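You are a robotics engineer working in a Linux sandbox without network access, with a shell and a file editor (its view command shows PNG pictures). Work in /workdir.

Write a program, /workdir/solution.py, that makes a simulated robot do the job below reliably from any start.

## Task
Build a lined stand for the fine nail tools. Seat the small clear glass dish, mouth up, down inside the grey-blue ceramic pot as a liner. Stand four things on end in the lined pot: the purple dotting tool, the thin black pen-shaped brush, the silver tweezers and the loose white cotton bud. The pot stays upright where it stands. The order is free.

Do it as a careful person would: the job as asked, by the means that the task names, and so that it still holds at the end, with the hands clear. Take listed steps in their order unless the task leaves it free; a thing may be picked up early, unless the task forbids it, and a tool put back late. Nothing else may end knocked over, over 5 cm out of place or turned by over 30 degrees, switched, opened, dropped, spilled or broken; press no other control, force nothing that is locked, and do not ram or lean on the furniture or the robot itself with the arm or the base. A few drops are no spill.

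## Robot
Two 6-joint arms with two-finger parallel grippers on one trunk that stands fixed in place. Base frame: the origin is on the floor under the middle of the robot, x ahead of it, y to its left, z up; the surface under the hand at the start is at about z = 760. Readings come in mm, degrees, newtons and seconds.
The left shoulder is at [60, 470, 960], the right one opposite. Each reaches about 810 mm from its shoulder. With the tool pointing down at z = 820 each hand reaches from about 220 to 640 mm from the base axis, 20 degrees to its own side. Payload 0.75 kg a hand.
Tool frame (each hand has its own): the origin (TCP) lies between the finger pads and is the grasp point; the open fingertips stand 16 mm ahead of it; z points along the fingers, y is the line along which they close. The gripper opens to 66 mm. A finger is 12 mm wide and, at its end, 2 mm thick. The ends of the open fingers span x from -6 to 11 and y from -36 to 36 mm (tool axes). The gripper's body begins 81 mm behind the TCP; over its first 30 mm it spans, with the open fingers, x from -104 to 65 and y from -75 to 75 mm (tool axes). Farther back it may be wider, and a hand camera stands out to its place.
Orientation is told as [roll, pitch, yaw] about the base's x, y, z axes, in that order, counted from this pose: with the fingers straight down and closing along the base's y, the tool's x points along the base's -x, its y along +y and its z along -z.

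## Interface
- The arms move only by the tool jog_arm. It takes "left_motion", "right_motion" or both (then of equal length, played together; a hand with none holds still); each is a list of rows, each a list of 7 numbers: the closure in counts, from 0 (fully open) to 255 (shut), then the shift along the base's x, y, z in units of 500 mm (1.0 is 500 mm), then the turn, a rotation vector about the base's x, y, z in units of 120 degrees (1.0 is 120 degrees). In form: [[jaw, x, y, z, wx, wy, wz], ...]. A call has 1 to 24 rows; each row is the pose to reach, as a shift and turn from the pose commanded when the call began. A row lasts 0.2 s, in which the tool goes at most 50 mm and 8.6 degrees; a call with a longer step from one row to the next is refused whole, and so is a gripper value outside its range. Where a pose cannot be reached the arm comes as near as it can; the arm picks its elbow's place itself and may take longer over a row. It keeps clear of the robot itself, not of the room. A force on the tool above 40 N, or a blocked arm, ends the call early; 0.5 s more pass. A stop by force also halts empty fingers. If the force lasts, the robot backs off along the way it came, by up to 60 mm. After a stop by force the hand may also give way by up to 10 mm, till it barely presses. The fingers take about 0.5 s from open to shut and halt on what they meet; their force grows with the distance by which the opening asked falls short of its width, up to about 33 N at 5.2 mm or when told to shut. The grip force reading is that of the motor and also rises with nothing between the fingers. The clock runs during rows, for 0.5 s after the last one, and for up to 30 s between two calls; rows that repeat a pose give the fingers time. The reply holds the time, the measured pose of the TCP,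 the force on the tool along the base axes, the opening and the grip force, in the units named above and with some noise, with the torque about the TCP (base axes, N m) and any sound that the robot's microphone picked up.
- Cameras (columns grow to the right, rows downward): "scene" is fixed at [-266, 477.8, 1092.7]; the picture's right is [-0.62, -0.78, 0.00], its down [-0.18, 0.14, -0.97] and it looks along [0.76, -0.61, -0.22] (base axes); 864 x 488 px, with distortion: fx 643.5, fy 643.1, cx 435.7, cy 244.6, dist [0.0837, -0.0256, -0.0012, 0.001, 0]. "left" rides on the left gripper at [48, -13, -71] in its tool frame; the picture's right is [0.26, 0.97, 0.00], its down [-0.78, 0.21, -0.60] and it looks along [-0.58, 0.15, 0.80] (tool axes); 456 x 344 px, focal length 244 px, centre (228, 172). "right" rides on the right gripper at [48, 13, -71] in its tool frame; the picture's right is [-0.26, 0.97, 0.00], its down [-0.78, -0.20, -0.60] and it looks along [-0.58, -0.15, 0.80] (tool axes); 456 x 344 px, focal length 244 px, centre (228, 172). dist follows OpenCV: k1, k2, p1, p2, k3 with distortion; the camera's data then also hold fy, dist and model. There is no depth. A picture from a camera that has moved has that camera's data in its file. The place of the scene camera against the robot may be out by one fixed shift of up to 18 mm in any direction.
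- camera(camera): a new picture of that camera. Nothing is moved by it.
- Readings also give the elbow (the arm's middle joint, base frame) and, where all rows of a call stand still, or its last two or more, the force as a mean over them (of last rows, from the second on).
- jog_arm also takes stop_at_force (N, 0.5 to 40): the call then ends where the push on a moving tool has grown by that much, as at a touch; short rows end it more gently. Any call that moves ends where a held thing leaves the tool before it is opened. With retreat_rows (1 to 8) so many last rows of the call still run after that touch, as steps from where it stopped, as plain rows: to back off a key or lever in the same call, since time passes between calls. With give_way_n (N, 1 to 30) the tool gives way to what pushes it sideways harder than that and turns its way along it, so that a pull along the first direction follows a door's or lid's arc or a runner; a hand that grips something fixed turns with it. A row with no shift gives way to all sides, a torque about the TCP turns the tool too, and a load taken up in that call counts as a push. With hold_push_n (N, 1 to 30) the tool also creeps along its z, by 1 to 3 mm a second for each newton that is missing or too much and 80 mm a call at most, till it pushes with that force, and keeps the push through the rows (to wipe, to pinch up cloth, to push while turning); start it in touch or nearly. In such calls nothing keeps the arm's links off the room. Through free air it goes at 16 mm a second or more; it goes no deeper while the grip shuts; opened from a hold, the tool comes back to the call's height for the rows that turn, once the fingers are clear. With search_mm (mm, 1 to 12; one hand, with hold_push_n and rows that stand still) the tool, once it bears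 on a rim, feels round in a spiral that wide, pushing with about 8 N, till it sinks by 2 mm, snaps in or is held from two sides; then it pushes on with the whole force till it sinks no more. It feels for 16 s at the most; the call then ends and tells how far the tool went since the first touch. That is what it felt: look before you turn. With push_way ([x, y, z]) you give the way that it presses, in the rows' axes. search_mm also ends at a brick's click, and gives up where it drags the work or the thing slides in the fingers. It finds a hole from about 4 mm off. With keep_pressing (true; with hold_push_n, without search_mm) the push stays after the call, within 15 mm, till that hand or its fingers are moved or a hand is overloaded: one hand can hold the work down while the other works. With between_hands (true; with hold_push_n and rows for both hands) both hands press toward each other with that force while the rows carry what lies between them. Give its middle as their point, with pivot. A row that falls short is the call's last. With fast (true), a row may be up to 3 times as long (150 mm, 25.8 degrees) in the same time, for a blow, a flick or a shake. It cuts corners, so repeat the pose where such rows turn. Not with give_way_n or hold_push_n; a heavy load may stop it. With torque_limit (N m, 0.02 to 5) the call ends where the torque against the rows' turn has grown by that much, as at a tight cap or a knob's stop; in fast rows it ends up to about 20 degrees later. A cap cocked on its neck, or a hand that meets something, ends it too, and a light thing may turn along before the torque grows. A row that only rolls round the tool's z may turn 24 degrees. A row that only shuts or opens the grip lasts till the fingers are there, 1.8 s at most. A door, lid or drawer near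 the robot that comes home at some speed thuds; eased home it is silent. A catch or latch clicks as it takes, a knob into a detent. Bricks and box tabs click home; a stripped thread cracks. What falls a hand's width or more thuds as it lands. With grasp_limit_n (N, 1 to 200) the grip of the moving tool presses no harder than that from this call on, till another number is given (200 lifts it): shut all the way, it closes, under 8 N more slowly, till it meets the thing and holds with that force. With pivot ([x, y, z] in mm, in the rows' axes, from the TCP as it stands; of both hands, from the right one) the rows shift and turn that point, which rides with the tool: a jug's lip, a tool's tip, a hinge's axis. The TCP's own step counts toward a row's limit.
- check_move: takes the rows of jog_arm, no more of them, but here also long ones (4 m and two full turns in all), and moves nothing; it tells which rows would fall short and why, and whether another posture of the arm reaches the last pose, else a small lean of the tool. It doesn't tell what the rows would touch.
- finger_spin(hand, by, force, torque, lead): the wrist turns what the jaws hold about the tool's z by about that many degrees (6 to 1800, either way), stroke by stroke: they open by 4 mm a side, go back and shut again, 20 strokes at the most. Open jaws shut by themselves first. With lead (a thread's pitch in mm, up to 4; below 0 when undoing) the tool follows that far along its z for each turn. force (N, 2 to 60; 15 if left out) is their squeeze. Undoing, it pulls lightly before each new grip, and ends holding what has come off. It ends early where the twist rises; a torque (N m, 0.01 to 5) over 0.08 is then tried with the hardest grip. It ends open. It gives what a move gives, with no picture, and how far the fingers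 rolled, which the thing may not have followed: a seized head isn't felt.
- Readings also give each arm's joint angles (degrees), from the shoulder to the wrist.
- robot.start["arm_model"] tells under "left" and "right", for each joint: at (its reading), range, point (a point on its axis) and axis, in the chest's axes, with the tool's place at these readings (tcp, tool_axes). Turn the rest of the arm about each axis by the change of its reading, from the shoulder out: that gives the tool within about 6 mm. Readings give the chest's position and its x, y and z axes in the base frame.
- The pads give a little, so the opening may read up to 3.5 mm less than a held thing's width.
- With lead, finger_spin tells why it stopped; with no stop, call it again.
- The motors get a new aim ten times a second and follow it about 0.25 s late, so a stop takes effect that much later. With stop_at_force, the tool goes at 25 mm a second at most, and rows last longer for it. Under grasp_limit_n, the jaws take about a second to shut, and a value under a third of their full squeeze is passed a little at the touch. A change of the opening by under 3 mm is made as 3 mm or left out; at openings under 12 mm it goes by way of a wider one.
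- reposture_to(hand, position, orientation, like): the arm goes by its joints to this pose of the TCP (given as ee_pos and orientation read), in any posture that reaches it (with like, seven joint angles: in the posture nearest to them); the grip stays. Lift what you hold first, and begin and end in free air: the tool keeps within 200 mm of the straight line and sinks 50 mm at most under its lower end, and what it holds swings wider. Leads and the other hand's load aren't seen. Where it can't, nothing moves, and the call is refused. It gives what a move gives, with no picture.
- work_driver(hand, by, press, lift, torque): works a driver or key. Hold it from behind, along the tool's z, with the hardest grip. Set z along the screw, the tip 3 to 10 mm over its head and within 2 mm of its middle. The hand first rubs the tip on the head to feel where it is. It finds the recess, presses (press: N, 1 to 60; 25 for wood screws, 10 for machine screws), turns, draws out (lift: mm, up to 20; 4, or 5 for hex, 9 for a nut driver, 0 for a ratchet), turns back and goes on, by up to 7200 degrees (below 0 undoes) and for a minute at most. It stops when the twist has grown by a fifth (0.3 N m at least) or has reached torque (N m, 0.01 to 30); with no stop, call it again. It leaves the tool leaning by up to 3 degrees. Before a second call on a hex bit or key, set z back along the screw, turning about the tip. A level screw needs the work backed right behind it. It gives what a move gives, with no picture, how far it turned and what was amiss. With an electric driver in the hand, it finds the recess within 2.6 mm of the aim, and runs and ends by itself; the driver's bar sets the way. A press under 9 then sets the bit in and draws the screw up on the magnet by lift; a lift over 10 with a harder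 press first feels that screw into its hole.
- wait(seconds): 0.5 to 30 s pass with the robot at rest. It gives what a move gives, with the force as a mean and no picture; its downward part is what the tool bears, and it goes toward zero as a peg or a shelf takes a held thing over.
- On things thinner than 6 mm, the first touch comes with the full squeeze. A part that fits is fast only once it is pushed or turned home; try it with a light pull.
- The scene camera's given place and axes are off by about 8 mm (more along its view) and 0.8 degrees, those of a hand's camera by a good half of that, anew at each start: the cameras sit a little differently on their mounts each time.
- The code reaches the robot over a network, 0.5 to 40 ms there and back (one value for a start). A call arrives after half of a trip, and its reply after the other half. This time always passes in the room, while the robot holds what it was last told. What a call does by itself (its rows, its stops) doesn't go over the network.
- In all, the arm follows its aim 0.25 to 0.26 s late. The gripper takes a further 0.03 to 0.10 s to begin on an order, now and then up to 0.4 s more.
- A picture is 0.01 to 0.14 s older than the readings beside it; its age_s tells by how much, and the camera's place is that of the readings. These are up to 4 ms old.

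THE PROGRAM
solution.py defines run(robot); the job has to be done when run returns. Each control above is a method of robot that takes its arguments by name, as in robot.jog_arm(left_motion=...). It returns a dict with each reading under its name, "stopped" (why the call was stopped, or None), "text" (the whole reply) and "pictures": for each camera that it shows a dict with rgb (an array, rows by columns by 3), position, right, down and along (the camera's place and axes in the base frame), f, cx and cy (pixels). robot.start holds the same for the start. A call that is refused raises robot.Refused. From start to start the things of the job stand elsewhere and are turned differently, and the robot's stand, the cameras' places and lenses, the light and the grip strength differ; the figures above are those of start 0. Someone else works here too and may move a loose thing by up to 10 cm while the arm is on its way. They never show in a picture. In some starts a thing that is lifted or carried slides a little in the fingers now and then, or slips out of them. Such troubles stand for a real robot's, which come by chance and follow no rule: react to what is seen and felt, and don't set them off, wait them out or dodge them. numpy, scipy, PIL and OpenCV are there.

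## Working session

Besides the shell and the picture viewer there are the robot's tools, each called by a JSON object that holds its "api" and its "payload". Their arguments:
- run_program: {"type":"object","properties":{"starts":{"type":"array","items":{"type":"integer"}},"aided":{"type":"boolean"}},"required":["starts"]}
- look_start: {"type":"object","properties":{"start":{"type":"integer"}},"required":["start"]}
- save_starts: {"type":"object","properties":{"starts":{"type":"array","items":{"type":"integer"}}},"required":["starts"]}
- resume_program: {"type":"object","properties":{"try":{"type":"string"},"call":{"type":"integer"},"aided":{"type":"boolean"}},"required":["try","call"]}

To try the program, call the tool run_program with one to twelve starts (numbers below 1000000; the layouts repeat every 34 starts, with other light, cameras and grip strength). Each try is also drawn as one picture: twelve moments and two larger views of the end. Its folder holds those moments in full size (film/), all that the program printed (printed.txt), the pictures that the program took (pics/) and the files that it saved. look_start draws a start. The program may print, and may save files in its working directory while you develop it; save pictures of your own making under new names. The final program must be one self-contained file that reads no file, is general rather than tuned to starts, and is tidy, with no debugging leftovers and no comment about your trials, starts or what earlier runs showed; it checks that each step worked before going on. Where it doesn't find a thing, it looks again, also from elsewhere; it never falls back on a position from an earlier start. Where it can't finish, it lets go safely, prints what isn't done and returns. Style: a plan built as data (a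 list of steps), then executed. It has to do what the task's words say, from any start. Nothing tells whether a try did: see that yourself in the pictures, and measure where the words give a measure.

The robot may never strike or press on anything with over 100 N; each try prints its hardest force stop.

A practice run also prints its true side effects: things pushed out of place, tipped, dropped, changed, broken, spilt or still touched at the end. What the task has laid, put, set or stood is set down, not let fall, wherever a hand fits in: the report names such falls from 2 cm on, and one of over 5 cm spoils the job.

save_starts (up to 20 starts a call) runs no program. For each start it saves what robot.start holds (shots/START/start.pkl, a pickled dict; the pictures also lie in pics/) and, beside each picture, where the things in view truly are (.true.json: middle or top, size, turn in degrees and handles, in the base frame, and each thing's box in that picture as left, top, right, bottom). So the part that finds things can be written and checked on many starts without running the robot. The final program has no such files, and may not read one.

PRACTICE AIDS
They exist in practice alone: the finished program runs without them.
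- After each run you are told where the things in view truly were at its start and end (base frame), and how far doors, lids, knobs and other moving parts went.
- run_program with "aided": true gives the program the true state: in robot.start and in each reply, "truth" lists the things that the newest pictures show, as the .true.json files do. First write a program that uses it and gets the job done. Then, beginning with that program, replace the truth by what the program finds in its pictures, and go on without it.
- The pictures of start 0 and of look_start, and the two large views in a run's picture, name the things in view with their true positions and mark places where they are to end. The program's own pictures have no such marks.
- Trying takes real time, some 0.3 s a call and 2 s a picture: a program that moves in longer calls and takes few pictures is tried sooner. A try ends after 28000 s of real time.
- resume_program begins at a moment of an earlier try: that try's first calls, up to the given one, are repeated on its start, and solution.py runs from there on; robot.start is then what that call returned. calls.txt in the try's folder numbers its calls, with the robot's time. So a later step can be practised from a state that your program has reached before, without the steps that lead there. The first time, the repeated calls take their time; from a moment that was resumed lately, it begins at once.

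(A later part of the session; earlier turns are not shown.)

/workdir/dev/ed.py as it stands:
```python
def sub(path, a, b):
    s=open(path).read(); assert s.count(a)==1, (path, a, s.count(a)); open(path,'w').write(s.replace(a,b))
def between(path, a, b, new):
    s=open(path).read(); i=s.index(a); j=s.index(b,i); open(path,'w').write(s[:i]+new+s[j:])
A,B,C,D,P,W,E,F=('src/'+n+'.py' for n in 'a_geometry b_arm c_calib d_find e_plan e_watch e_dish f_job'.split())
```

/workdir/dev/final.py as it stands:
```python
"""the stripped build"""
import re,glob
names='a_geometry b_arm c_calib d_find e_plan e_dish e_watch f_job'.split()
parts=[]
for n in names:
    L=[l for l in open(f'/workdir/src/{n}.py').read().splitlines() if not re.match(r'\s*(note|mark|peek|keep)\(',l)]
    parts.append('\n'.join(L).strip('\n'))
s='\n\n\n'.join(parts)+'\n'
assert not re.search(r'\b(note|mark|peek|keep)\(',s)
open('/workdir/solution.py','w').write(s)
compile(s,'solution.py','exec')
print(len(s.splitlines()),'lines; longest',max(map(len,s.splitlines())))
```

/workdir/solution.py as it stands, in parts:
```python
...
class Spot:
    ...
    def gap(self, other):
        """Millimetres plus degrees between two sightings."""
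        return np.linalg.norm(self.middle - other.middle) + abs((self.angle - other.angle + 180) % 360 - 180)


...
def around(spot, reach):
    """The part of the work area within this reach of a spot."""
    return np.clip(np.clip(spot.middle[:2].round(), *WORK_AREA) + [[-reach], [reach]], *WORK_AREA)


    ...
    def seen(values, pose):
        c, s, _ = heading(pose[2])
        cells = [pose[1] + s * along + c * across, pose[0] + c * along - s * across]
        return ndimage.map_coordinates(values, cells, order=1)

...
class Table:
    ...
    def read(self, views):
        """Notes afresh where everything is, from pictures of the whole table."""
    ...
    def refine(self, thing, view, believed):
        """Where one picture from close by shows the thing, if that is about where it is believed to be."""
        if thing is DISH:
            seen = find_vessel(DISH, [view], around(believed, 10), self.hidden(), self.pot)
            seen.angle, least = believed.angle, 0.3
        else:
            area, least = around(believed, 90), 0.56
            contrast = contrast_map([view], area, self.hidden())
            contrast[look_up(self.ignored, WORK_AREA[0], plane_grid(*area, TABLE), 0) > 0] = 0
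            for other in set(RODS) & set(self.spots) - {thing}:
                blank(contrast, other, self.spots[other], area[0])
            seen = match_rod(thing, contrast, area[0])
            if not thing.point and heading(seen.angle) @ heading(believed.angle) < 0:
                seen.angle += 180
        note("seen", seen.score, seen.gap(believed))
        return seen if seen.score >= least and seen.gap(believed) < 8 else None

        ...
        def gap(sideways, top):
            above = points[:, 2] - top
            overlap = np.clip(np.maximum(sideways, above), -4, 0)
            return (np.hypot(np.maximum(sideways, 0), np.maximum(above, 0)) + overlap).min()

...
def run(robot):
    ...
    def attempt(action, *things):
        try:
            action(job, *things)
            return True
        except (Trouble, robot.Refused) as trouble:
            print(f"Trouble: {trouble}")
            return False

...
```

```bash
cd /workdir && python3 - <<'EOF'
exec(open('dev/ed.py').read())
sub(P,'''            seen.angle, least = believed.angle, 0.3
        else:
            area, least = around(believed, 90), 0.56
''','''            seen.angle, least, widest = believed.angle, 0.3, 8
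        else:
            area, least, widest = around(believed, 90), 0.56, 16 if thing.shiny else 8
''')
sub(P,'seen.gap(believed) < 8 else None','seen.gap(believed) < widest else None')
sub(F,'''        except (Trouble, robot.Refused) as trouble:''','''        except (Trouble, robot.Refused, ValueError) as trouble:''')
EOF
python3 dev/final.py && python3 dev/lint.py && python3 -c "import solution" && head -22 solution.py && tail -52 solution.py && grep -nE "open\(|pickle|truth|DBG|start [0-9]" solution.py; grep -n "#" solution.py | grep -v -- "-----" | cut -c1-130; cp solution.py /tmp/final_v1.py
```

```text
1657 lines; longest 120
unused run
"""Builds a lined stand: seats the glass dish in the pot, then stands four nail tools in it.

The hand cameras first tour the table.  Their pictures calibrate both arms and show where the
things lie.  Each thing is then looked at from close by, picked up, measured in the fingers and
lowered into the pot while the other hand's camera watches.  The steps are listed in PLAN.
"""
import collections
import contextlib
import functools
import itertools
from dataclasses import dataclass

import cv2
import numpy as np
from scipy import ndimage
from scipy.optimize import minimize
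from scipy.spatial.distance import cdist
from scipy.spatial.transform import Rotation

# ------------------------------------------------------------------------------------------
# Dimensions (mm and degrees).  The "hand frame" has the tool's axes and its origin in the
# middle of the fingertips' ends.

    def bearing_for(self, rod, held, *yaws):
        cost, yaw = plan_standing(self.grasp.arm, rod, held, self.table, *yaws)
        if cost > HARDEST + 10:
            raise Trouble(f"the {rod.name} cannot be brought upright over the pot")
        return yaw


# What each step is to achieve, how, and whether the later steps depend on it.
PLAN = [
    ("look over the table", Job.survey, (), True),
    ("seat the glass dish in the pot", Job.line, (), True),
    ("stand the cotton bud in the pot", Job.stand, (BUD,), False),
    ("stand the tweezers in the pot", Job.stand, (TWEEZERS,), False),
    ("stand the brush in the pot", Job.stand, (BRUSH,), False),
    ("stand the dotting tool in the pot", Job.stand, (DOTTER,), False),
]
ATTEMPTS = 5


def run(robot):
    job = Job(robot)

    def attempt(action, *things):
        try:
            action(job, *things)
            return True
        except (Trouble, robot.Refused, ValueError) as trouble:
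            print(f"Trouble: {trouble}")
            return False

    def recover():
        return any(attempt(Job.recover) for _ in range(3))

    steps, left = [(step, True) for step in PLAN], []
    while steps:
        step, may_wait = steps.pop(0)
        aim, action, things, needed = step
        done = attempt(action, *things)
        for _ in range(ATTEMPTS - 1):
            done = done or (recover() and attempt(action, *things))
        if done:
            continue
        if not recover() or needed:
            left += [aim] + [later[0] for later, _ in steps]
            break
        if may_wait and steps:
            steps.append((step, False))
        else:
            left.append(aim)
    recover()
    print("Not done: " + "; ".join(left) if left else "Done: the lined pot holds all four things.")
21:# Dimensions (mm and degrees).  The "hand frame" has the tool's axes and its origin in the
22:# middle of the fingertips' ends.
29:DOWN = np.diag([-1.0, 1.0, -1.0])  # tool axes at orientation [0, 0, 0]
31:# Sections of a finger: distance behind the tip, from x, to x, inner y, outer y.
34:# Boxes round the rest of the hand: x, y and z ranges.
116:# An arm's kinematics
139:        self.mount = None            # the camera's place and axes in the tool frame
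217:# Pictures
273:# Moving an arm
277:    PLAY = np.array([0.1, 1.55, 0.7, 0.1, 0.0, 0.0])  # lost motion of a joint that turns back
278:    STIFFNESS = 13.0                                  # newtons at the hand per degree at the shoulder
283:        self.reply = reply               # the latest readings, shared by both arms
286:        self.load = np.zeros((0, 3))     # points of what is held, in the hand frame
455:# Calibration: where the cameras and the fingertips truly are
550:# The things of the job, and how they are found on the table
562:    grip: tuple        # least and greatest opening of fingers that hold it properly
577:    point: float       # length of its fine end; a rod without one may stand either way up
578:    holds: tuple       # where to grip it, best first
579:    grip: tuple        # least and greatest opening of fingers that hold it properly
580:    seat: tuple        # where in the liner to put its foot
582:    tint: tuple        # the mix of colours in which it stands out
583:    detail: float      # the size of what counts in its picture
584:    faintest: float    # the contrast below which a picture counts as blank
618:RODS = (DOTTER, BRUSH, TWEEZERS, BUD)  # the most distinct first
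800:# What is known of the table, and which poses suit it
805:CLUTTER_HEIGHT = TABLE + 72.0      # of the tallest things beside the work strip
806:WALL_SLOPE = 8.0                   # of the dish
807:DISH_FOOT = 17.0                   # radius
809:LEAN = 10.0                        # of a rod when it is let go, away from the robot
811:HARDEST = 55.0                     # the highest cost of a pose at the pot that is still taken
838:        self.wanted = [DISH, *RODS]     # what is not yet known to be in the pot
839:        self.inside = []                # what was let go in it
840:        self.tries = collections.Counter()   # how often a hand has gone down to each thing
841:        self.moves = collections.Counter()   # how often each thing was put down again
844:        self.front = None                    # the x of the table's edge
845:        self.ignored = None                  # a map of where no rod is looked for
846:        self.to_clutter = None               # a map of the distance to other things
1174:# How the dish sits, in the fingers and in the pot
1234:# Watching one hand's work with the other hand's camera
1291:# The steps of the job
1293:# Poses of the left hand from which to take pictures, mirrored for the right one:
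1294:# x, y, z, yaw, pitch, roll.
1298:EMPTY = 0.35        # shut fingers that read less may hold nothing
1306:        self.grasp = None       # by which a thing is being held
1320:    # Looking
1384:    # Taking and putting down
1455:    # Working at the pot
1614:# What each step is to achieve, how, and whether the later steps depend on it.
```

{"api": "run_program", "payload": {"starts": [1001,2317,3456,4873,5290,6142,7788,8521,9034,10607,11950,12345]}}

```text
start 1001: the program ran to its end; ended at 511 s after 299 calls; force stops 0; side effects: none; picture: runs/022_start1001/film.png
truly, at the start (base frame, mm): glass dish middle [397.0, 20.0, 774.0], turned -127.0 degrees; tool pot middle [457.0, 131.0, 795.0], turned 37.0 degrees; dotting tool middle [383.0, 157.0, 764.0], turned -90.0 degrees; clean-up brush middle [340.0, 167.0, 764.0], turned -90.0 degrees; decal tweezers middle [451.0, -157.0, 765.0], turned -38.0 degrees; cotton bud middle [340.0, 10.0, 762.0], turned 0.0 degrees; tweezers arm middle [450.0, -149.0, 764.0], turned to -0.0 degrees (shut 0.0, open 4.0); polish brush cap middle [555.0, -155.0, 798.0], turned -115.0 degrees; silver stamping polish middle [555.0, -65.0, 785.0], turned -80.0 degrees; blue stamping polish middle [555.0, -155.0, 783.0], turned -115.0 degrees; polish brush cap middle [565.0, -215.0, 798.0], turned -101.0 degrees; polish brush cap middle [625.0, -160.0, 798.0], turned -87.0 degrees; white stamping polish middle [565.0, -215.0, 783.0], turned -101.0 degrees; polish brush cap middle [570.0, -280.0, 798.0], turned -59.0 degrees; black stamping polish middle [625.0, -160.0, 783.0], turned -87.0 degrees; polish brush cap middle [635.0, -220.0, 798.0], turned -73.0 degrees
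truly, at the end (base frame, mm): tool pot middle [457.0, 131.0, 795.0], turned 37.0 degrees; dotting tool middle [475.0, 144.0, 829.0], turned -30.0 degrees; clean-up brush middle [478.0, 127.0, 832.0], turned 0.0 degrees; polish brush cap middle [570.0, -280.0, 798.0], turned -59.0 degrees; practice nail on the white stand middle [540.0, 270.0, 778.0], turned -95.0 degrees; polish brush cap middle [565.0, -215.0, 798.0], turned -101.0 degrees; gel polish bottle middle [570.0, -280.0, 783.0], turned -59.0 degrees; practice nail on the grey stand middle [533.0, 215.0, 778.0], turned -78.0 degrees; white stamping polish middle [565.0, -215.0, 783.0], turned -101.0 degrees; polish brush cap middle [555.0, -155.0, 798.0], turned -115.0 degrees; practice nail on the black stand middle [600.0, 275.0, 778.0], turned -104.0 degrees; polish brush cap middle [635.0, -220.0, 798.0], turned -73.0 degrees; blue stamping polish middle [555.0, -155.0, 783.0], turned -115.0 degrees
truly, parts that move: tweezers arm turns from 0 (shut) to 4 (open) degrees: -0 at the start, -0 to 4.2 on the way, -0 at the end; jelly stamper head slides from 0 (shut) to 4 (open) mm: -0 at the start, -0 to -0 on the way, -0 at the end
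Done: the lined pot holds all four things.

start 2317: the program ran to its end; ended at 436 s after 249 calls; force stops 0; side effects: none; picture: runs/022_start2317/film.png
truly, at the start (base frame, mm): glass dish middle [311.0, -24.0, 774.0], turned -165.0 degrees; tool pot middle [408.0, 45.0, 795.0], turned -177.0 degrees; dotting tool middle [383.0, 157.0, 764.0], turned -90.0 degrees; clean-up brush middle [340.0, 167.0, 764.0], turned -90.0 degrees; decal tweezers middle [462.0, -107.0, 765.0], turned 69.0 degrees; cotton bud middle [340.0, 10.0, 762.0], turned 0.0 degrees; practice nail on the grey stand middle [533.0, 215.0, 778.0], turned -78.0 degrees; practice nail on the white stand middle [540.0, 270.0, 778.0], turned -95.0 degrees; practice nail on the pink stand middle [550.0, 355.0, 777.0], turned -86.0 degrees; tweezers arm middle [455.0, -111.0, 764.0], turned to -0.0 degrees (shut 0.0, open 4.0); practice nail on the black stand middle [600.0, 275.0, 778.0], turned -104.0 degrees; jelly stamper head middle [670.0, 265.0, 813.0], slid to -0.0 (shut 0.0, open 4.0); practice nail on the yellow stand middle [555.0, 415.0, 777.0], turned -68.0 degrees; polish brush cap middle [641.0, 85.0, 770.0], turned 32.0 degrees; polish brush cap middle [555.0, -155.0, 798.0], turned -115.0 degrees; practice nail on the green stand middle [610.0, 355.0, 777.0], turned -77.0 degrees
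truly, at the end (base frame, mm): tool pot middle [408.0, 45.0, 795.0], turned -177.0 degrees; dotting tool middle [425.0, 60.0, 829.0], turned -28.0 degrees; clean-up brush middle [428.0, 32.0, 830.0], turned 25.0 degrees; decal tweezers middle [426.0, 49.0, 822.0], turned -145.0 degrees; practice nail on the pink stand middle [550.0, 355.0, 777.0], turned -86.0 degrees; practice nail on the yellow stand middle [555.0, 415.0, 777.0], turned -68.0 degrees; polish brush cap middle [570.0, -280.0, 798.0], turned -59.0 degrees; practice nail on the white stand middle [540.0, 270.0, 778.0], turned -95.0 degrees; polish brush cap middle [565.0, -215.0, 798.0], turned -101.0 degrees; gel polish bottle middle [570.0, -280.0, 783.0], turned -59.0 degrees; practice nail on the grey stand middle [533.0, 215.0, 778.0], turned -78.0 degrees; practice nail on the green stand middle [610.0, 355.0, 777.0], turned -77.0 degrees; practice nail on the purple stand middle [622.0, 418.0, 777.0], turned -98.0 degrees; white stamping polish middle [565.0, -215.0, 783.0], turned -101.0 degrees; polish brush cap middle [555.0, -155.0, 798.0], turned -115.0 degrees; tweezers arm middle [430.0, 46.0, 828.0], turned to -0.0 degrees (shut 0.0, open 4.0)
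truly, parts that move: tweezers arm turns from 0 (shut) to 4 (open) degrees: -0 at the start, -0 to 4.2 on the way, -0 at the end; jelly stamper head slides from 0 (shut) to 4 (open) mm: -0 at the start, -0 to -0 on the way, -0 at the end; sticky roll turns from 0 (shut) to 360 (open) degrees: -0 at the start, -0 to -0 on the way, -0 at the end
Done: the lined pot holds all four things.

start 3456: the program ran to its end; ended at 502 s after 283 calls; force stops 0; side effects: none; picture: runs/022_start3456/film.png
truly, at the start (base frame, mm): glass dish middle [446.0, -42.0, 774.0], turned -18.0 degrees; tool pot middle [493.0, 105.0, 795.0], turned 87.0 degrees; dotting tool middle [433.0, 107.0, 764.0], turned -90.0 degrees; clean-up brush middle [390.0, 117.0, 764.0], turned -90.0 degrees; decal tweezers middle [359.0, -127.0, 765.0], turned -132.0 degrees; cotton bud middle [390.0, -40.0, 762.0], turned 0.0 degrees; tweezers arm middle [367.0, -126.0, 764.0], turned to -0.0 degrees (shut 0.0, open 4.0); polish brush cap middle [605.0, -205.0, 798.0], turned -115.0 degrees; polish brush cap middle [615.0, -265.0, 798.0], turned -101.0 degrees; blue stamping polish middle [605.0, -205.0, 783.0], turned -115.0 degrees; silver stamping polish middle [605.0, -115.0, 785.0], turned -80.0 degrees; polish brush cap middle [620.0, -330.0, 798.0], turned -59.0 degrees; white stamping polish middle [615.0, -265.0, 783.0], turned -101.0 degrees; polish brush cap middle [675.0, -210.0, 798.0], turned -87.0 degrees; gel polish bottle middle [620.0, -330.0, 783.0], turned -59.0 degrees; polish brush cap middle [685.0, -270.0, 798.0], turned -73.0 degrees
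truly, at the end (base frame, mm): glass dish middle [494.0, 100.0, 780.0], turned 96.0 degrees; tool pot middle [493.0, 105.0, 795.0], turned 87.0 degrees; dotting tool middle [506.0, 107.0, 832.0], turned 22.0 degrees; clean-up brush middle [514.0, 96.0, 832.0], turned 13.0 degrees; decal tweezers middle [508.0, 112.0, 821.0], turned -155.0 degrees; cotton bud middle [508.0, 99.0, 809.0], turned -52.0 degrees; polish brush cap middle [620.0, -330.0, 798.0], turned -59.0 degrees; polish brush cap middle [615.0, -265.0, 798.0], turned -101.0 degrees; gel polish bottle middle [620.0, -330.0, 783.0], turned -59.0 degrees; practice nail on the pink stand middle [600.0, 305.0, 777.0], turned -86.0 degrees; polish brush cap middle [605.0, -205.0, 798.0], turned -115.0 degrees; tweezers arm middle [513.0, 108.0, 826.0], turned to -0.0 degrees (shut 0.0, open 4.0); white stamping polish middle [615.0, -265.0, 783.0], turned -101.0 degrees; practice nail on the white stand middle [590.0, 220.0, 778.0], turned -95.0 degrees
truly, parts that move: tweezers arm turns from 0 (shut) to 4 (open) degrees: -0 at the start, -0 to 4.2 on the way, -0 at the end; jelly stamper head slides from 0 (shut) to 4 (open) mm: -0 at the start, -0 to -0 on the way, -0 at the end; sticky roll turns from 0 (shut) to 360 (open) degrees: -0 at the start, -0 to -0 on the way, -0 at the end
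The cotton bud is hard to see in the pot, but it is nowhere on the table.
Done: the lined pot holds all four things.

start 4873: the program ran to its end; ended at 425 s after 246 calls; force stops 0; side effects: none; picture: runs/022_start4873/film.png
truly, at the start (base frame, mm): glass dish middle [409.0, 7.0, 774.0], turned -61.0 degrees; tool pot middle [445.0, 162.0, 795.0], turned -4.0 degrees; dotting tool middle [383.0, 157.0, 764.0], turned -90.0 degrees; clean-up brush middle [340.0, 168.0, 764.0], turned -90.0 degrees; decal tweezers middle [373.0, -141.0, 765.0], turned -32.0 degrees; cotton bud middle [340.0, 10.0, 762.0], turned 0.0 degrees; tweezers arm middle [370.0, -134.0, 764.0], turned to -0.0 degrees (shut 0.0, open 4.0); polish brush cap middle [555.0, -155.0, 798.0], turned -115.0 degrees; silver stamping polish middle [555.0, -65.0, 785.0], turned -80.0 degrees; blue stamping polish middle [555.0, -155.0, 783.0], turned -115.0 degrees; polish brush cap middle [565.0, -215.0, 798.0], turned -101.0 degrees; polish brush cap middle [625.0, -160.0, 798.0], turned -87.0 degrees; white stamping polish middle [565.0, -215.0, 783.0], turned -101.0 degrees; polish brush cap middle [570.0, -280.0, 798.0], turned -59.0 degrees; practice nail on the grey stand middle [533.0, 215.0, 778.0], turned -78.0 degrees; black stamping polish middle [625.0, -160.0, 783.0], turned -87.0 degrees
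truly, at the end (base frame, mm): glass dish middle [443.0, 167.0, 780.0], turned -58.0 degrees; tool pot middle [445.0, 162.0, 795.0], turned -5.0 degrees; dotting tool middle [450.0, 167.0, 835.0], turned 14.0 degrees; clean-up brush middle [461.0, 151.0, 831.0], turned 1.0 degrees; decal tweezers middle [465.0, 161.0, 819.0], turned -34.0 degrees; cotton bud middle [458.0, 158.0, 806.0], turned -43.0 degrees; polish brush cap middle [570.0, -280.0, 798.0], turned -59.0 degrees; tweezers arm middle [458.0, 164.0, 816.0], turned to -0.0 degrees (shut 0.0, open 4.0); practice nail on the pink stand middle [550.0, 355.0, 777.0], turned -86.0 degrees; practice nail on the white stand middle [540.0, 270.0, 778.0], turned -95.0 degrees; polish brush cap middle [565.0, -215.0, 798.0], turned -101.0 degrees; gel polish bottle middle [570.0, -280.0, 783.0], turned -59.0 degrees; practice nail on the grey stand middle [533.0, 215.0, 778.0], turned -78.0 degrees; white stamping polish middle [565.0, -215.0, 783.0], turned -101.0 degrees; polish brush cap middle [555.0, -155.0, 798.0], turned -115.0 degrees; polish brush cap middle [635.0, -220.0, 798.0], turned -73.0 degrees
truly, parts that move: tweezers arm turns from 0 (shut) to 4 (open) degrees: -0 at the start, -0 to 4.2 on the way, -0 at the end; jelly stamper head slides from 0 (shut) to 4 (open) mm: -0 at the start, -0 to -0 on the way, -0 at the end; sticky roll turns from 0 (shut) to 360 (open) degrees: -0 at the start, -0 to -0 on the way, -0 at the end
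Done: the lined pot holds all four things.

start 5290: the program ran to its end; ended at 486 s after 288 calls; force stops 0; side effects: none; picture: runs/022_start5290/film.png
truly, at the start (base frame, mm): glass dish middle [450.0, -94.0, 774.0], turned -136.0 degrees; tool pot middle [501.0, 3.0, 795.0], turned 23.0 degrees; dotting tool middle [433.0, 57.0, 764.0], turned -90.0 degrees; clean-up brush middle [390.0, 67.0, 764.0], turned -90.0 degrees; decal tweezers middle [346.0, -137.0, 765.0], turned 130.0 degrees; cotton bud middle [390.0, -90.0, 762.0], turned 0.0 degrees; tweezers arm middle [346.0, -146.0, 764.0], turned to -0.0 degrees (shut 0.0, open 4.0); practice nail on the grey stand middle [583.0, 115.0, 778.0], turned -78.0 degrees; practice nail on the white stand middle [590.0, 170.0, 778.0], turned -95.0 degrees; practice nail on the pink stand middle [600.0, 255.0, 777.0], turned -86.0 degrees; practice nail on the black stand middle [650.0, 175.0, 778.0], turned -104.0 degrees; polish brush cap middle [605.0, -255.0, 798.0], turned -115.0 degrees; practice nail on the yellow stand middle [605.0, 315.0, 777.0], turned -68.0 degrees; silver stamping polish middle [605.0, -165.0, 785.0], turned -80.0 degrees; practice nail on the green stand middle [660.0, 255.0, 777.0], turned -77.0 degrees; polish brush cap middle [615.0, -315.0, 798.0], turned -101.0 degrees
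truly, at the end (base frame, mm): tool pot middle [501.0, 2.0, 795.0], turned 23.0 degrees; dotting tool middle [514.0, 8.0, 834.0], turned 18.0 degrees; clean-up brush middle [525.0, 0.0, 833.0], turned -35.0 degrees; decal tweezers middle [521.0, 8.0, 827.0], turned 5.0 degrees; cotton bud middle [520.0, 6.0, 809.0], turned 40.0 degrees; polish brush cap middle [620.0, -380.0, 798.0], turned -59.0 degrees; polish brush cap middle [615.0, -315.0, 798.0], turned -101.0 degrees; polish brush cap middle [605.0, -255.0, 798.0], turned -115.0 degrees; gel polish bottle middle [620.0, -380.0, 783.0], turned -59.0 degrees; white stamping polish middle [615.0, -315.0, 783.0], turned -101.0 degrees; blue stamping polish middle [605.0, -255.0, 783.0], turned -115.0 degrees
truly, parts that move: tweezers arm turns from 0 (shut) to 4 (open) degrees: -0 at the start, -0 to 4.2 on the way, -0 at the end; jelly stamper head slides from 0 (shut) to 4 (open) mm: -0 at the start, -0 to -0 on the way, -0 at the end; sticky roll turns from 0 (shut) to 360 (open) degrees: -0 at the start, -0 to -0 on the way, -0 at the end
Done: the lined pot holds all four things.

start 6142: the program ran to its end; ended at 447 s after 251 calls; force stops 0; side effects: none; picture: runs/022_start6142/film.png
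truly, at the start (base frame, mm): glass dish middle [446.0, -42.0, 774.0], turned -18.0 degrees; tool pot middle [493.0, 105.0, 795.0], turned 87.0 degrees; dotting tool middle [433.0, 107.0, 764.0], turned -90.0 degrees; clean-up brush middle [390.0, 117.0, 764.0], turned -90.0 degrees; decal tweezers middle [359.0, -127.0, 765.0], turned -132.0 degrees; cotton bud middle [390.0, -40.0, 762.0], turned 0.0 degrees; tweezers arm middle [367.0, -126.0, 764.0], turned to -0.0 degrees (shut 0.0, open 4.0); practice nail on the grey stand middle [583.0, 165.0, 778.0], turned -78.0 degrees; practice nail on the white stand middle [590.0, 220.0, 778.0], turned -95.0 degrees; polish brush cap middle [605.0, -205.0, 798.0], turned -115.0 degrees; practice nail on the pink stand middle [600.0, 305.0, 777.0], turned -86.0 degrees; silver stamping polish middle [605.0, -115.0, 785.0], turned -80.0 degrees; blue stamping polish middle [605.0, -205.0, 783.0], turned -115.0 degrees; practice nail on the black stand middle [650.0, 225.0, 778.0], turned -104.0 degrees; polish brush cap middle [615.0, -265.0, 798.0], turned -101.0 degrees; practice nail on the yellow stand middle [605.0, 365.0, 777.0], turned -68.0 degrees
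truly, at the end (base frame, mm): glass dish middle [493.0, 100.0, 780.0], turned -169.0 degrees; tool pot middle [493.0, 105.0, 795.0], turned 88.0 degrees; dotting tool middle [508.0, 104.0, 832.0], turned 19.0 degrees; clean-up brush middle [516.0, 107.0, 829.0], turned 23.0 degrees; decal tweezers middle [507.0, 117.0, 822.0], turned -141.0 degrees; cotton bud middle [511.0, 107.0, 807.0], turned -35.0 degrees; polish brush cap middle [620.0, -330.0, 798.0], turned -59.0 degrees; polish brush cap middle [615.0, -265.0, 798.0], turned -101.0 degrees; gel polish bottle middle [620.0, -330.0, 783.0], turned -59.0 degrees; tweezers arm middle [512.0, 114.0, 828.0], turned to -0.0 degrees (shut 0.0, open 4.0); polish brush cap middle [605.0, -205.0, 798.0], turned -115.0 degrees; white stamping polish middle [615.0, -265.0, 783.0], turned -101.0 degrees; practice nail on the white stand middle [590.0, 220.0, 778.0], turned -95.0 degrees
truly, parts that move: tweezers arm turns from 0 (shut) to 4 (open) degrees: -0 at the start, -0 to 4.2 on the way, -0 at the end; jelly stamper head slides from 0 (shut) to 4 (open) mm: -0 at the start, -0 to -0 on the way, -0 at the end; sticky roll turns from 0 (shut) to 360 (open) degrees: -0 at the start, -0 to -0 on the way, -0 at the end
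Done: the lined pot holds all four things.

start 7788: the program ran to its end; ended at 438 s after 248 calls; force stops 0; side effects: none; picture: runs/022_start7788/film.png
truly, at the start (base frame, mm): glass dish middle [358.0, -10.0, 774.0], turned -23.0 degrees; tool pot middle [503.0, 107.0, 795.0], turned 96.0 degrees; dotting tool middle [433.0, 157.0, 764.0], turned -90.0 degrees; clean-up brush middle [390.0, 167.0, 764.0], turned -90.0 degrees; decal tweezers middle [491.0, -174.0, 765.0], turned -56.0 degrees; cotton bud middle [390.0, 10.0, 762.0], turned 0.0 degrees; tweezers arm middle [491.0, -166.0, 764.0], turned to -0.0 degrees (shut 0.0, open 4.0); polish brush cap middle [605.0, -155.0, 798.0], turned -115.0 degrees; silver stamping polish middle [605.0, -65.0, 785.0], turned -80.0 degrees; blue stamping polish middle [605.0, -155.0, 783.0], turned -115.0 degrees; polish brush cap middle [615.0, -215.0, 798.0], turned -101.0 degrees; white stamping polish middle [615.0, -215.0, 783.0], turned -101.0 degrees; polish brush cap middle [675.0, -160.0, 798.0], turned -87.0 degrees; polish brush cap middle [620.0, -280.0, 798.0], turned -59.0 degrees; practice nail on the grey stand middle [583.0, 215.0, 778.0], turned -78.0 degrees; practice nail on the white stand middle [590.0, 270.0, 778.0], turned -95.0 degrees
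truly, at the end (base frame, mm): tool pot middle [503.0, 107.0, 795.0], turned 96.0 degrees; dotting tool middle [515.0, 101.0, 833.0], turned 31.0 degrees; clean-up brush middle [521.0, 95.0, 831.0], turned 53.0 degrees; decal tweezers middle [523.0, 103.0, 820.0], turned -16.0 degrees; polish brush cap middle [620.0, -280.0, 798.0], turned -59.0 degrees; polish brush cap middle [615.0, -215.0, 798.0], turned -101.0 degrees; tweezers arm middle [516.0, 105.0, 817.0], turned to -0.0 degrees (shut 0.0, open 4.0); gel polish bottle middle [620.0, -280.0, 783.0], turned -59.0 degrees; practice nail on the grey stand middle [583.0, 215.0, 778.0], turned -78.0 degrees
truly, parts that move: tweezers arm turns from 0 (shut) to 4 (open) degrees: -0 at the start, -0 to 4.2 on the way, -0 at the end; jelly stamper head slides from 0 (shut) to 4 (open) mm: -0 at the start, -0 to -0 on the way, -0 at the end; sticky roll turns from 0 (shut) to 360 (open) degrees: -0 at the start, -0 to -0 on the way, -0 at the end
Done: the lined pot holds all four things.

start 8521: the program ran to its end; ended at 422 s after 244 calls; force stops 0; side effects: none; picture: runs/022_start8521/film.png
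truly, at the start (base frame, mm): glass dish middle [458.0, -15.0, 774.0], turned -11.0 degrees; tool pot middle [488.0, 72.0, 795.0], turned -176.0 degrees; dotting tool middle [433.0, 107.0, 764.0], turned -90.0 degrees; clean-up brush middle [390.0, 118.0, 764.0], turned -90.0 degrees; decal tweezers middle [407.0, -147.0, 765.0], turned -1.0 degrees; cotton bud middle [390.0, -40.0, 762.0], turned 0.0 degrees; tweezers arm middle [401.0, -142.0, 764.0], turned to -0.0 degrees (shut 0.0, open 4.0); polish brush cap middle [605.0, -205.0, 798.0], turned -115.0 degrees; silver stamping polish middle [605.0, -115.0, 785.0], turned -80.0 degrees; blue stamping polish middle [605.0, -205.0, 783.0], turned -115.0 degrees; polish brush cap middle [615.0, -265.0, 798.0], turned -101.0 degrees; practice nail on the grey stand middle [583.0, 165.0, 778.0], turned -78.0 degrees; practice nail on the white stand middle [590.0, 220.0, 778.0], turned -95.0 degrees; white stamping polish middle [615.0, -265.0, 783.0], turned -101.0 degrees; polish brush cap middle [675.0, -210.0, 798.0], turned -87.0 degrees; polish brush cap middle [620.0, -330.0, 798.0], turned -59.0 degrees
truly, at the end (base frame, mm): tool pot middle [488.0, 72.0, 795.0], turned -176.0 degrees; dotting tool middle [503.0, 71.0, 834.0], turned -32.0 degrees; clean-up brush middle [510.0, 65.0, 834.0], turned 14.0 degrees; decal tweezers middle [510.0, 71.0, 826.0], turned 4.0 degrees; cotton bud middle [505.0, 68.0, 809.0], turned -48.0 degrees; polish brush cap middle [620.0, -330.0, 798.0], turned -59.0 degrees; practice nail on the yellow stand middle [605.0, 365.0, 777.0], turned -68.0 degrees; gel polish bottle middle [620.0, -330.0, 783.0], turned -59.0 degrees; practice nail on the pink stand middle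 [600.0, 305.0, 777.0], turned -86.0 degrees; polish brush cap middle [605.0, -205.0, 798.0], turned -115.0 degrees
truly, parts that move: tweezers arm turns from 0 (shut) to 4 (open) degrees: -0 at the start, -0 to 4.2 on the way, -0 at the end; jelly stamper head slides from 0 (shut) to 4 (open) mm: -0 at the start, -0 to -0 on the way, -0 at the end; sticky roll turns from 0 (shut) to 360 (open) degrees: -0 at the start, -0 to -0 on the way, -0 at the end; dispenser lid turns from 0 (shut) to 125 (open) degrees: 0 at the start, 0 to 0 on the way, 0 at the end
Done: the lined pot holds all four things.

start 9034: the program ran to its end; ended at 497 s after 286 calls; force stops 0; side effects: none; picture: runs/022_start9034/film.png
truly, at the start (base frame, mm): glass dish middle [306.0, -52.0, 774.0], turned 91.0 degrees; tool pot middle [433.0, 113.0, 795.0], turned 3.0 degrees; dotting tool middle [383.0, 157.0, 764.0], turned -90.0 degrees; clean-up brush middle [340.0, 168.0, 764.0], turned -90.0 degrees; decal tweezers middle [429.0, -99.0, 765.0], turned -76.0 degrees; cotton bud middle [340.0, 10.0, 762.0], turned 0.0 degrees; tweezers arm middle [432.0, -92.0, 764.0], turned to -0.0 degrees (shut 0.0, open 4.0); polish brush cap middle [555.0, -155.0, 798.0], turned -115.0 degrees; practice nail on the grey stand middle [533.0, 215.0, 778.0], turned -78.0 degrees; practice nail on the white stand middle [540.0, 270.0, 778.0], turned -95.0 degrees; silver stamping polish middle [555.0, -65.0, 785.0], turned -80.0 degrees; blue stamping polish middle [555.0, -155.0, 783.0], turned -115.0 degrees; polish brush cap middle [565.0, -215.0, 798.0], turned -101.0 degrees; practice nail on the pink stand middle [550.0, 355.0, 777.0], turned -86.0 degrees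; practice nail on the black stand middle [600.0, 275.0, 778.0], turned -104.0 degrees; polish brush cap middle [625.0, -160.0, 798.0], turned -87.0 degrees
truly, at the end (base frame, mm): glass dish middle [429.0, 113.0, 780.0], turned -179.0 degrees; tool pot middle [433.0, 113.0, 795.0], turned 3.0 degrees; dotting tool middle [447.0, 126.0, 829.0], turned 18.0 degrees; clean-up brush middle [444.0, 115.0, 832.0], turned -33.0 degrees; decal tweezers middle [447.0, 121.0, 820.0], turned -154.0 degrees; polish brush cap middle [570.0, -280.0, 798.0], turned -59.0 degrees; practice nail on the yellow stand middle [555.0, 415.0, 777.0], turned -68.0 degrees; practice nail on the pink stand middle [550.0, 355.0, 777.0], turned -86.0 degrees; practice nail on the white stand middle [540.0, 270.0, 778.0], turned -95.0 degrees; polish brush cap middle [565.0, -215.0, 798.0], turned -101.0 degrees; gel polish bottle middle [570.0, -280.0, 783.0], turned -59.0 degrees; tweezers arm middle [452.0, 118.0, 826.0], turned to -0.0 degrees (shut 0.0, open 4.0); practice nail on the grey stand middle [533.0, 215.0, 778.0], turned -78.0 degrees; white stamping polish middle [565.0, -215.0, 783.0], turned -101.0 degrees; polish brush cap middle [555.0, -155.0, 798.0], turned -115.0 degrees; practice nail on the green stand middle [610.0, 355.0, 777.0], turned -77.0 degrees
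truly, parts that move: tweezers arm turns from 0 (shut) to 4 (open) degrees: -0 at the start, -0 to 4.2 on the way, -0 at the end; jelly stamper head slides from 0 (shut) to 4 (open) mm: -0 at the start, -0 to -0 on the way, -0 at the end
The dotting tool is hard to see in the pot, but it is nowhere on the table.
Done: the lined pot holds all four things.

start 10607: the program ran to its end; ended at 427 s after 245 calls; force stops 0; side effects: none; picture: runs/022_start10607/film.png
truly, at the start (base frame, mm): glass dish middle [466.0, 26.0, 774.0], turned 102.0 degrees; tool pot middle [453.0, 144.0, 795.0], turned -38.0 degrees; dotting tool middle [383.0, 107.0, 764.0], turned -90.0 degrees; clean-up brush middle [340.0, 118.0, 764.0], turned -90.0 degrees; decal tweezers middle [403.0, -180.0, 765.0], turned 95.0 degrees; cotton bud middle [340.0, -40.0, 762.0], turned 0.0 degrees; tweezers arm middle [398.0, -187.0, 764.0], turned to -0.0 degrees (shut 0.0, open 4.0); polish brush cap middle [555.0, -205.0, 798.0], turned -115.0 degrees; silver stamping polish middle [555.0, -115.0, 785.0], turned -80.0 degrees; practice nail on the grey stand middle [533.0, 165.0, 778.0], turned -78.0 degrees; blue stamping polish middle [555.0, -205.0, 783.0], turned -115.0 degrees; polish brush cap middle [565.0, -265.0, 798.0], turned -101.0 degrees; practice nail on the white stand middle [540.0, 220.0, 778.0], turned -95.0 degrees; white stamping polish middle [565.0, -265.0, 783.0], turned -101.0 degrees; polish brush cap middle [625.0, -210.0, 798.0], turned -87.0 degrees; polish brush cap middle [570.0, -330.0, 798.0], turned -59.0 degrees
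truly, at the end (base frame, mm): glass dish middle [455.0, 149.0, 780.0], turned 83.0 degrees; tool pot middle [453.0, 144.0, 795.0], turned -38.0 degrees; dotting tool middle [460.0, 152.0, 835.0], turned 16.0 degrees; clean-up brush middle [475.0, 140.0, 829.0], turned 12.0 degrees; decal tweezers middle [473.0, 150.0, 823.0], turned -19.0 degrees; polish brush cap middle [570.0, -330.0, 798.0], turned -59.0 degrees; polish brush cap middle [565.0, -265.0, 798.0], turned -101.0 degrees; practice nail on the yellow stand middle [555.0, 365.0, 777.0], turned -68.0 degrees; tweezers arm middle [469.0, 156.0, 819.0], turned to -0.0 degrees (shut 0.0, open 4.0); practice nail on the pink stand middle [550.0, 305.0, 777.0], turned -86.0 degrees; gel polish bottle middle [570.0, -330.0, 783.0], turned -59.0 degrees; polish brush cap middle [555.0, -205.0, 798.0], turned -115.0 degrees; practice nail on the white stand middle [540.0, 220.0, 778.0], turned -95.0 degrees; blue stamping polish middle [555.0, -205.0, 783.0], turned -115.0 degrees; practice nail on the purple stand middle [622.0, 368.0, 777.0], turned -98.0 degrees; polish brush cap middle [635.0, -270.0, 798.0], turned -73.0 degrees
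truly, parts that move: tweezers arm turns from 0 (shut) to 4 (open) degrees: -0 at the start, -0 to 4.2 on the way, -0 at the end; jelly stamper head slides from 0 (shut) to 4 (open) mm: -0 at the start, -0 to -0 on the way, -0 at the end; sticky roll turns from 0 (shut) to 360 (open) degrees: -0 at the start, -0 to -0 on the way, -0 at the end; dispenser lid turns from 0 (shut) to 125 (open) degrees: 0 at the start, 0 to 0 on the way, 0 at the end
Done: the lined pot holds all four things.

start 11950: the program ran to its end; ended at 427 s after 242 calls; force stops 0; side effects: none; picture: runs/022_start11950/film.png
truly, at the start (base frame, mm): glass dish middle [460.0, -57.0, 774.0], turned 150.0 degrees; tool pot middle [502.0, 63.0, 795.0], turned -127.0 degrees; dotting tool middle [433.0, 107.0, 764.0], turned -90.0 degrees; clean-up brush middle [390.0, 118.0, 764.0], turned -90.0 degrees; decal tweezers middle [333.0, -118.0, 765.0], turned -63.0 degrees; cotton bud middle [390.0, -40.0, 762.0], turned 0.0 degrees; tweezers arm middle [335.0, -110.0, 764.0], turned to -0.0 degrees (shut 0.0, open 4.0); polish brush cap middle [605.0, -205.0, 798.0], turned -115.0 degrees; silver stamping polish middle [605.0, -115.0, 785.0], turned -80.0 degrees; blue stamping polish middle [605.0, -205.0, 783.0], turned -115.0 degrees; polish brush cap middle [615.0, -265.0, 798.0], turned -101.0 degrees; white stamping polish middle [615.0, -265.0, 783.0], turned -101.0 degrees; polish brush cap middle [675.0, -210.0, 798.0], turned -87.0 degrees; polish brush cap middle [620.0, -330.0, 798.0], turned -59.0 degrees; black stamping polish middle [675.0, -210.0, 783.0], turned -87.0 degrees; practice nail on the grey stand middle [583.0, 165.0, 778.0],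 turned -78.0 degrees
truly, at the end (base frame, mm): tool pot middle [502.0, 63.0, 795.0], turned -128.0 degrees; dotting tool middle [517.0, 62.0, 833.0], turned 4.0 degrees; clean-up brush middle [525.0, 55.0, 834.0], turned 14.0 degrees; decal tweezers middle [524.0, 63.0, 825.0], turned 10.0 degrees; polish brush cap middle [620.0, -330.0, 798.0], turned -59.0 degrees; polish brush cap middle [615.0, -265.0, 798.0], turned -101.0 degrees; practice nail on the pink stand middle [600.0, 305.0, 777.0], turned -86.0 degrees; gel polish bottle middle [620.0, -330.0, 783.0], turned -59.0 degrees; polish brush cap middle [605.0, -205.0, 798.0], turned -115.0 degrees; white stamping polish middle [615.0, -265.0, 783.0], turned -101.0 degrees; practice nail on the white stand middle [590.0, 220.0, 778.0], turned -95.0 degrees
truly, parts that move: tweezers arm turns from 0 (shut) to 4 (open) degrees: -0 at the start, -0 to 4.2 on the way, -0 at the end; jelly stamper head slides from 0 (shut) to 4 (open) mm: -0 at the start, -0 to -0 on the way, -0 at the end; sticky roll turns from 0 (shut) to 360 (open) degrees: -0 at the start, -0 to -0 on the way, -0 at the end
Done: the lined pot holds all four things.

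start 12345: the program ran to its end; ended at 427 s after 245 calls; force stops 0; side effects: none; picture: runs/022_start12345/film.png
truly, at the start (base frame, mm): glass dish middle [503.0, -22.0, 774.0], turned 134.0 degrees; tool pot middle [493.0, 74.0, 795.0], turned -54.0 degrees; dotting tool middle [433.0, 107.0, 764.0], turned -90.0 degrees; clean-up brush middle [390.0, 118.0, 764.0], turned -90.0 degrees; decal tweezers middle [425.0, -144.0, 765.0], turned 41.0 degrees; cotton bud middle [390.0, -40.0, 762.0], turned 0.0 degrees; tweezers arm middle [417.0, -145.0, 764.0], turned to -0.0 degrees (shut 0.0, open 4.0); practice nail on the grey stand middle [583.0, 165.0, 778.0], turned -78.0 degrees; practice nail on the white stand middle [590.0, 220.0, 778.0], turned -95.0 degrees; practice nail on the pink stand middle [600.0, 305.0, 777.0], turned -86.0 degrees; practice nail on the black stand middle [650.0, 225.0, 778.0], turned -104.0 degrees; polish brush cap middle [605.0, -205.0, 798.0], turned -115.0 degrees
truly, at the end (base frame, mm): tool pot middle [493.0, 74.0, 795.0], turned -54.0 degrees; dotting tool middle [507.0, 73.0, 830.0], turned -54.0 degrees; clean-up brush middle [514.0, 70.0, 828.0], turned 8.0 degrees; cotton bud middle [506.0, 63.0, 807.0], turned -107.0 degrees; polish brush cap middle [620.0, -330.0, 798.0], turned -59.0 degrees; practice nail on the yellow stand middle [605.0, 365.0, 777.0], turned -68.0 degrees; polish brush cap middle [615.0, -265.0, 798.0], turned -101.0 degrees; practice nail on the pink stand middle [600.0, 305.0, 777.0], turned -86.0 degrees; gel polish bottle middle [620.0, -330.0, 783.0], turned -59.0 degrees; polish brush cap middle [605.0, -205.0, 798.0], turned -115.0 degrees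; white stamping polish middle [615.0, -265.0, 783.0], turned -101.0 degrees; practice nail on the white stand middle [590.0, 220.0, 778.0], turned -95.0 degrees
truly, parts that move: tweezers arm turns from 0 (shut) to 4 (open) degrees: -0 at the start, -0 to 4.2 on the way, -0 at the end; jelly stamper head slides from 0 (shut) to 4 (open) mm: -0 at the start, -0 to -0 on the way, -0 at the end; sticky roll turns from 0 (shut) to 360 (open) degrees: -0 at the start, -0 to -0 on the way, -0 at the end; dispenser lid turns from 0 (shut) to 125 (open) degrees: 0 at the start, 0 to 0 on the way, 0 at the end
Done: the lined pot holds all four things.
```

```bash
cd /workdir; ls runs | tail -20; cmp solution.py /tmp/final_v1.py && echo same; ls runs/022_start1001 runs/022_start1001/film; ls runs/022_start1001/pics | tail -20; cat runs/022_start1001/printed.txt
```

```text
021_start67
021_start68
021_start69
021_start70
021_start71
021_start73
021_start74
021_start75
022_start1001
022_start10607
022_start11950
022_start12345
022_start2317
022_start3456
022_start4873
022_start5290
022_start6142
022_start7788
022_start8521
022_start9034
same
runs/022_start1001:
calls.txt
film
film.png
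pics
printed.txt
solution.py

runs/022_start1001/film:
00_0s.png
01_32s.png
02_53s.png
03_81s.png
04_98s.png
05_153s.png
06_182s.png
07_243s.png
08_291s.png
09_365s.png
10_430s.png
11_511s.png
280_right.json
280_right.png
283_right.json
283_right.png
285_right.json
285_right.png
294_right.json
294_right.png
301_left.json
301_left.png
305_left.json
305_left.png
319_right.json
319_right.png
321_right.json
321_right.png
323_right.json
323_right.png
332_right.json
332_right.png
Done: the lined pot holds all four things.
```

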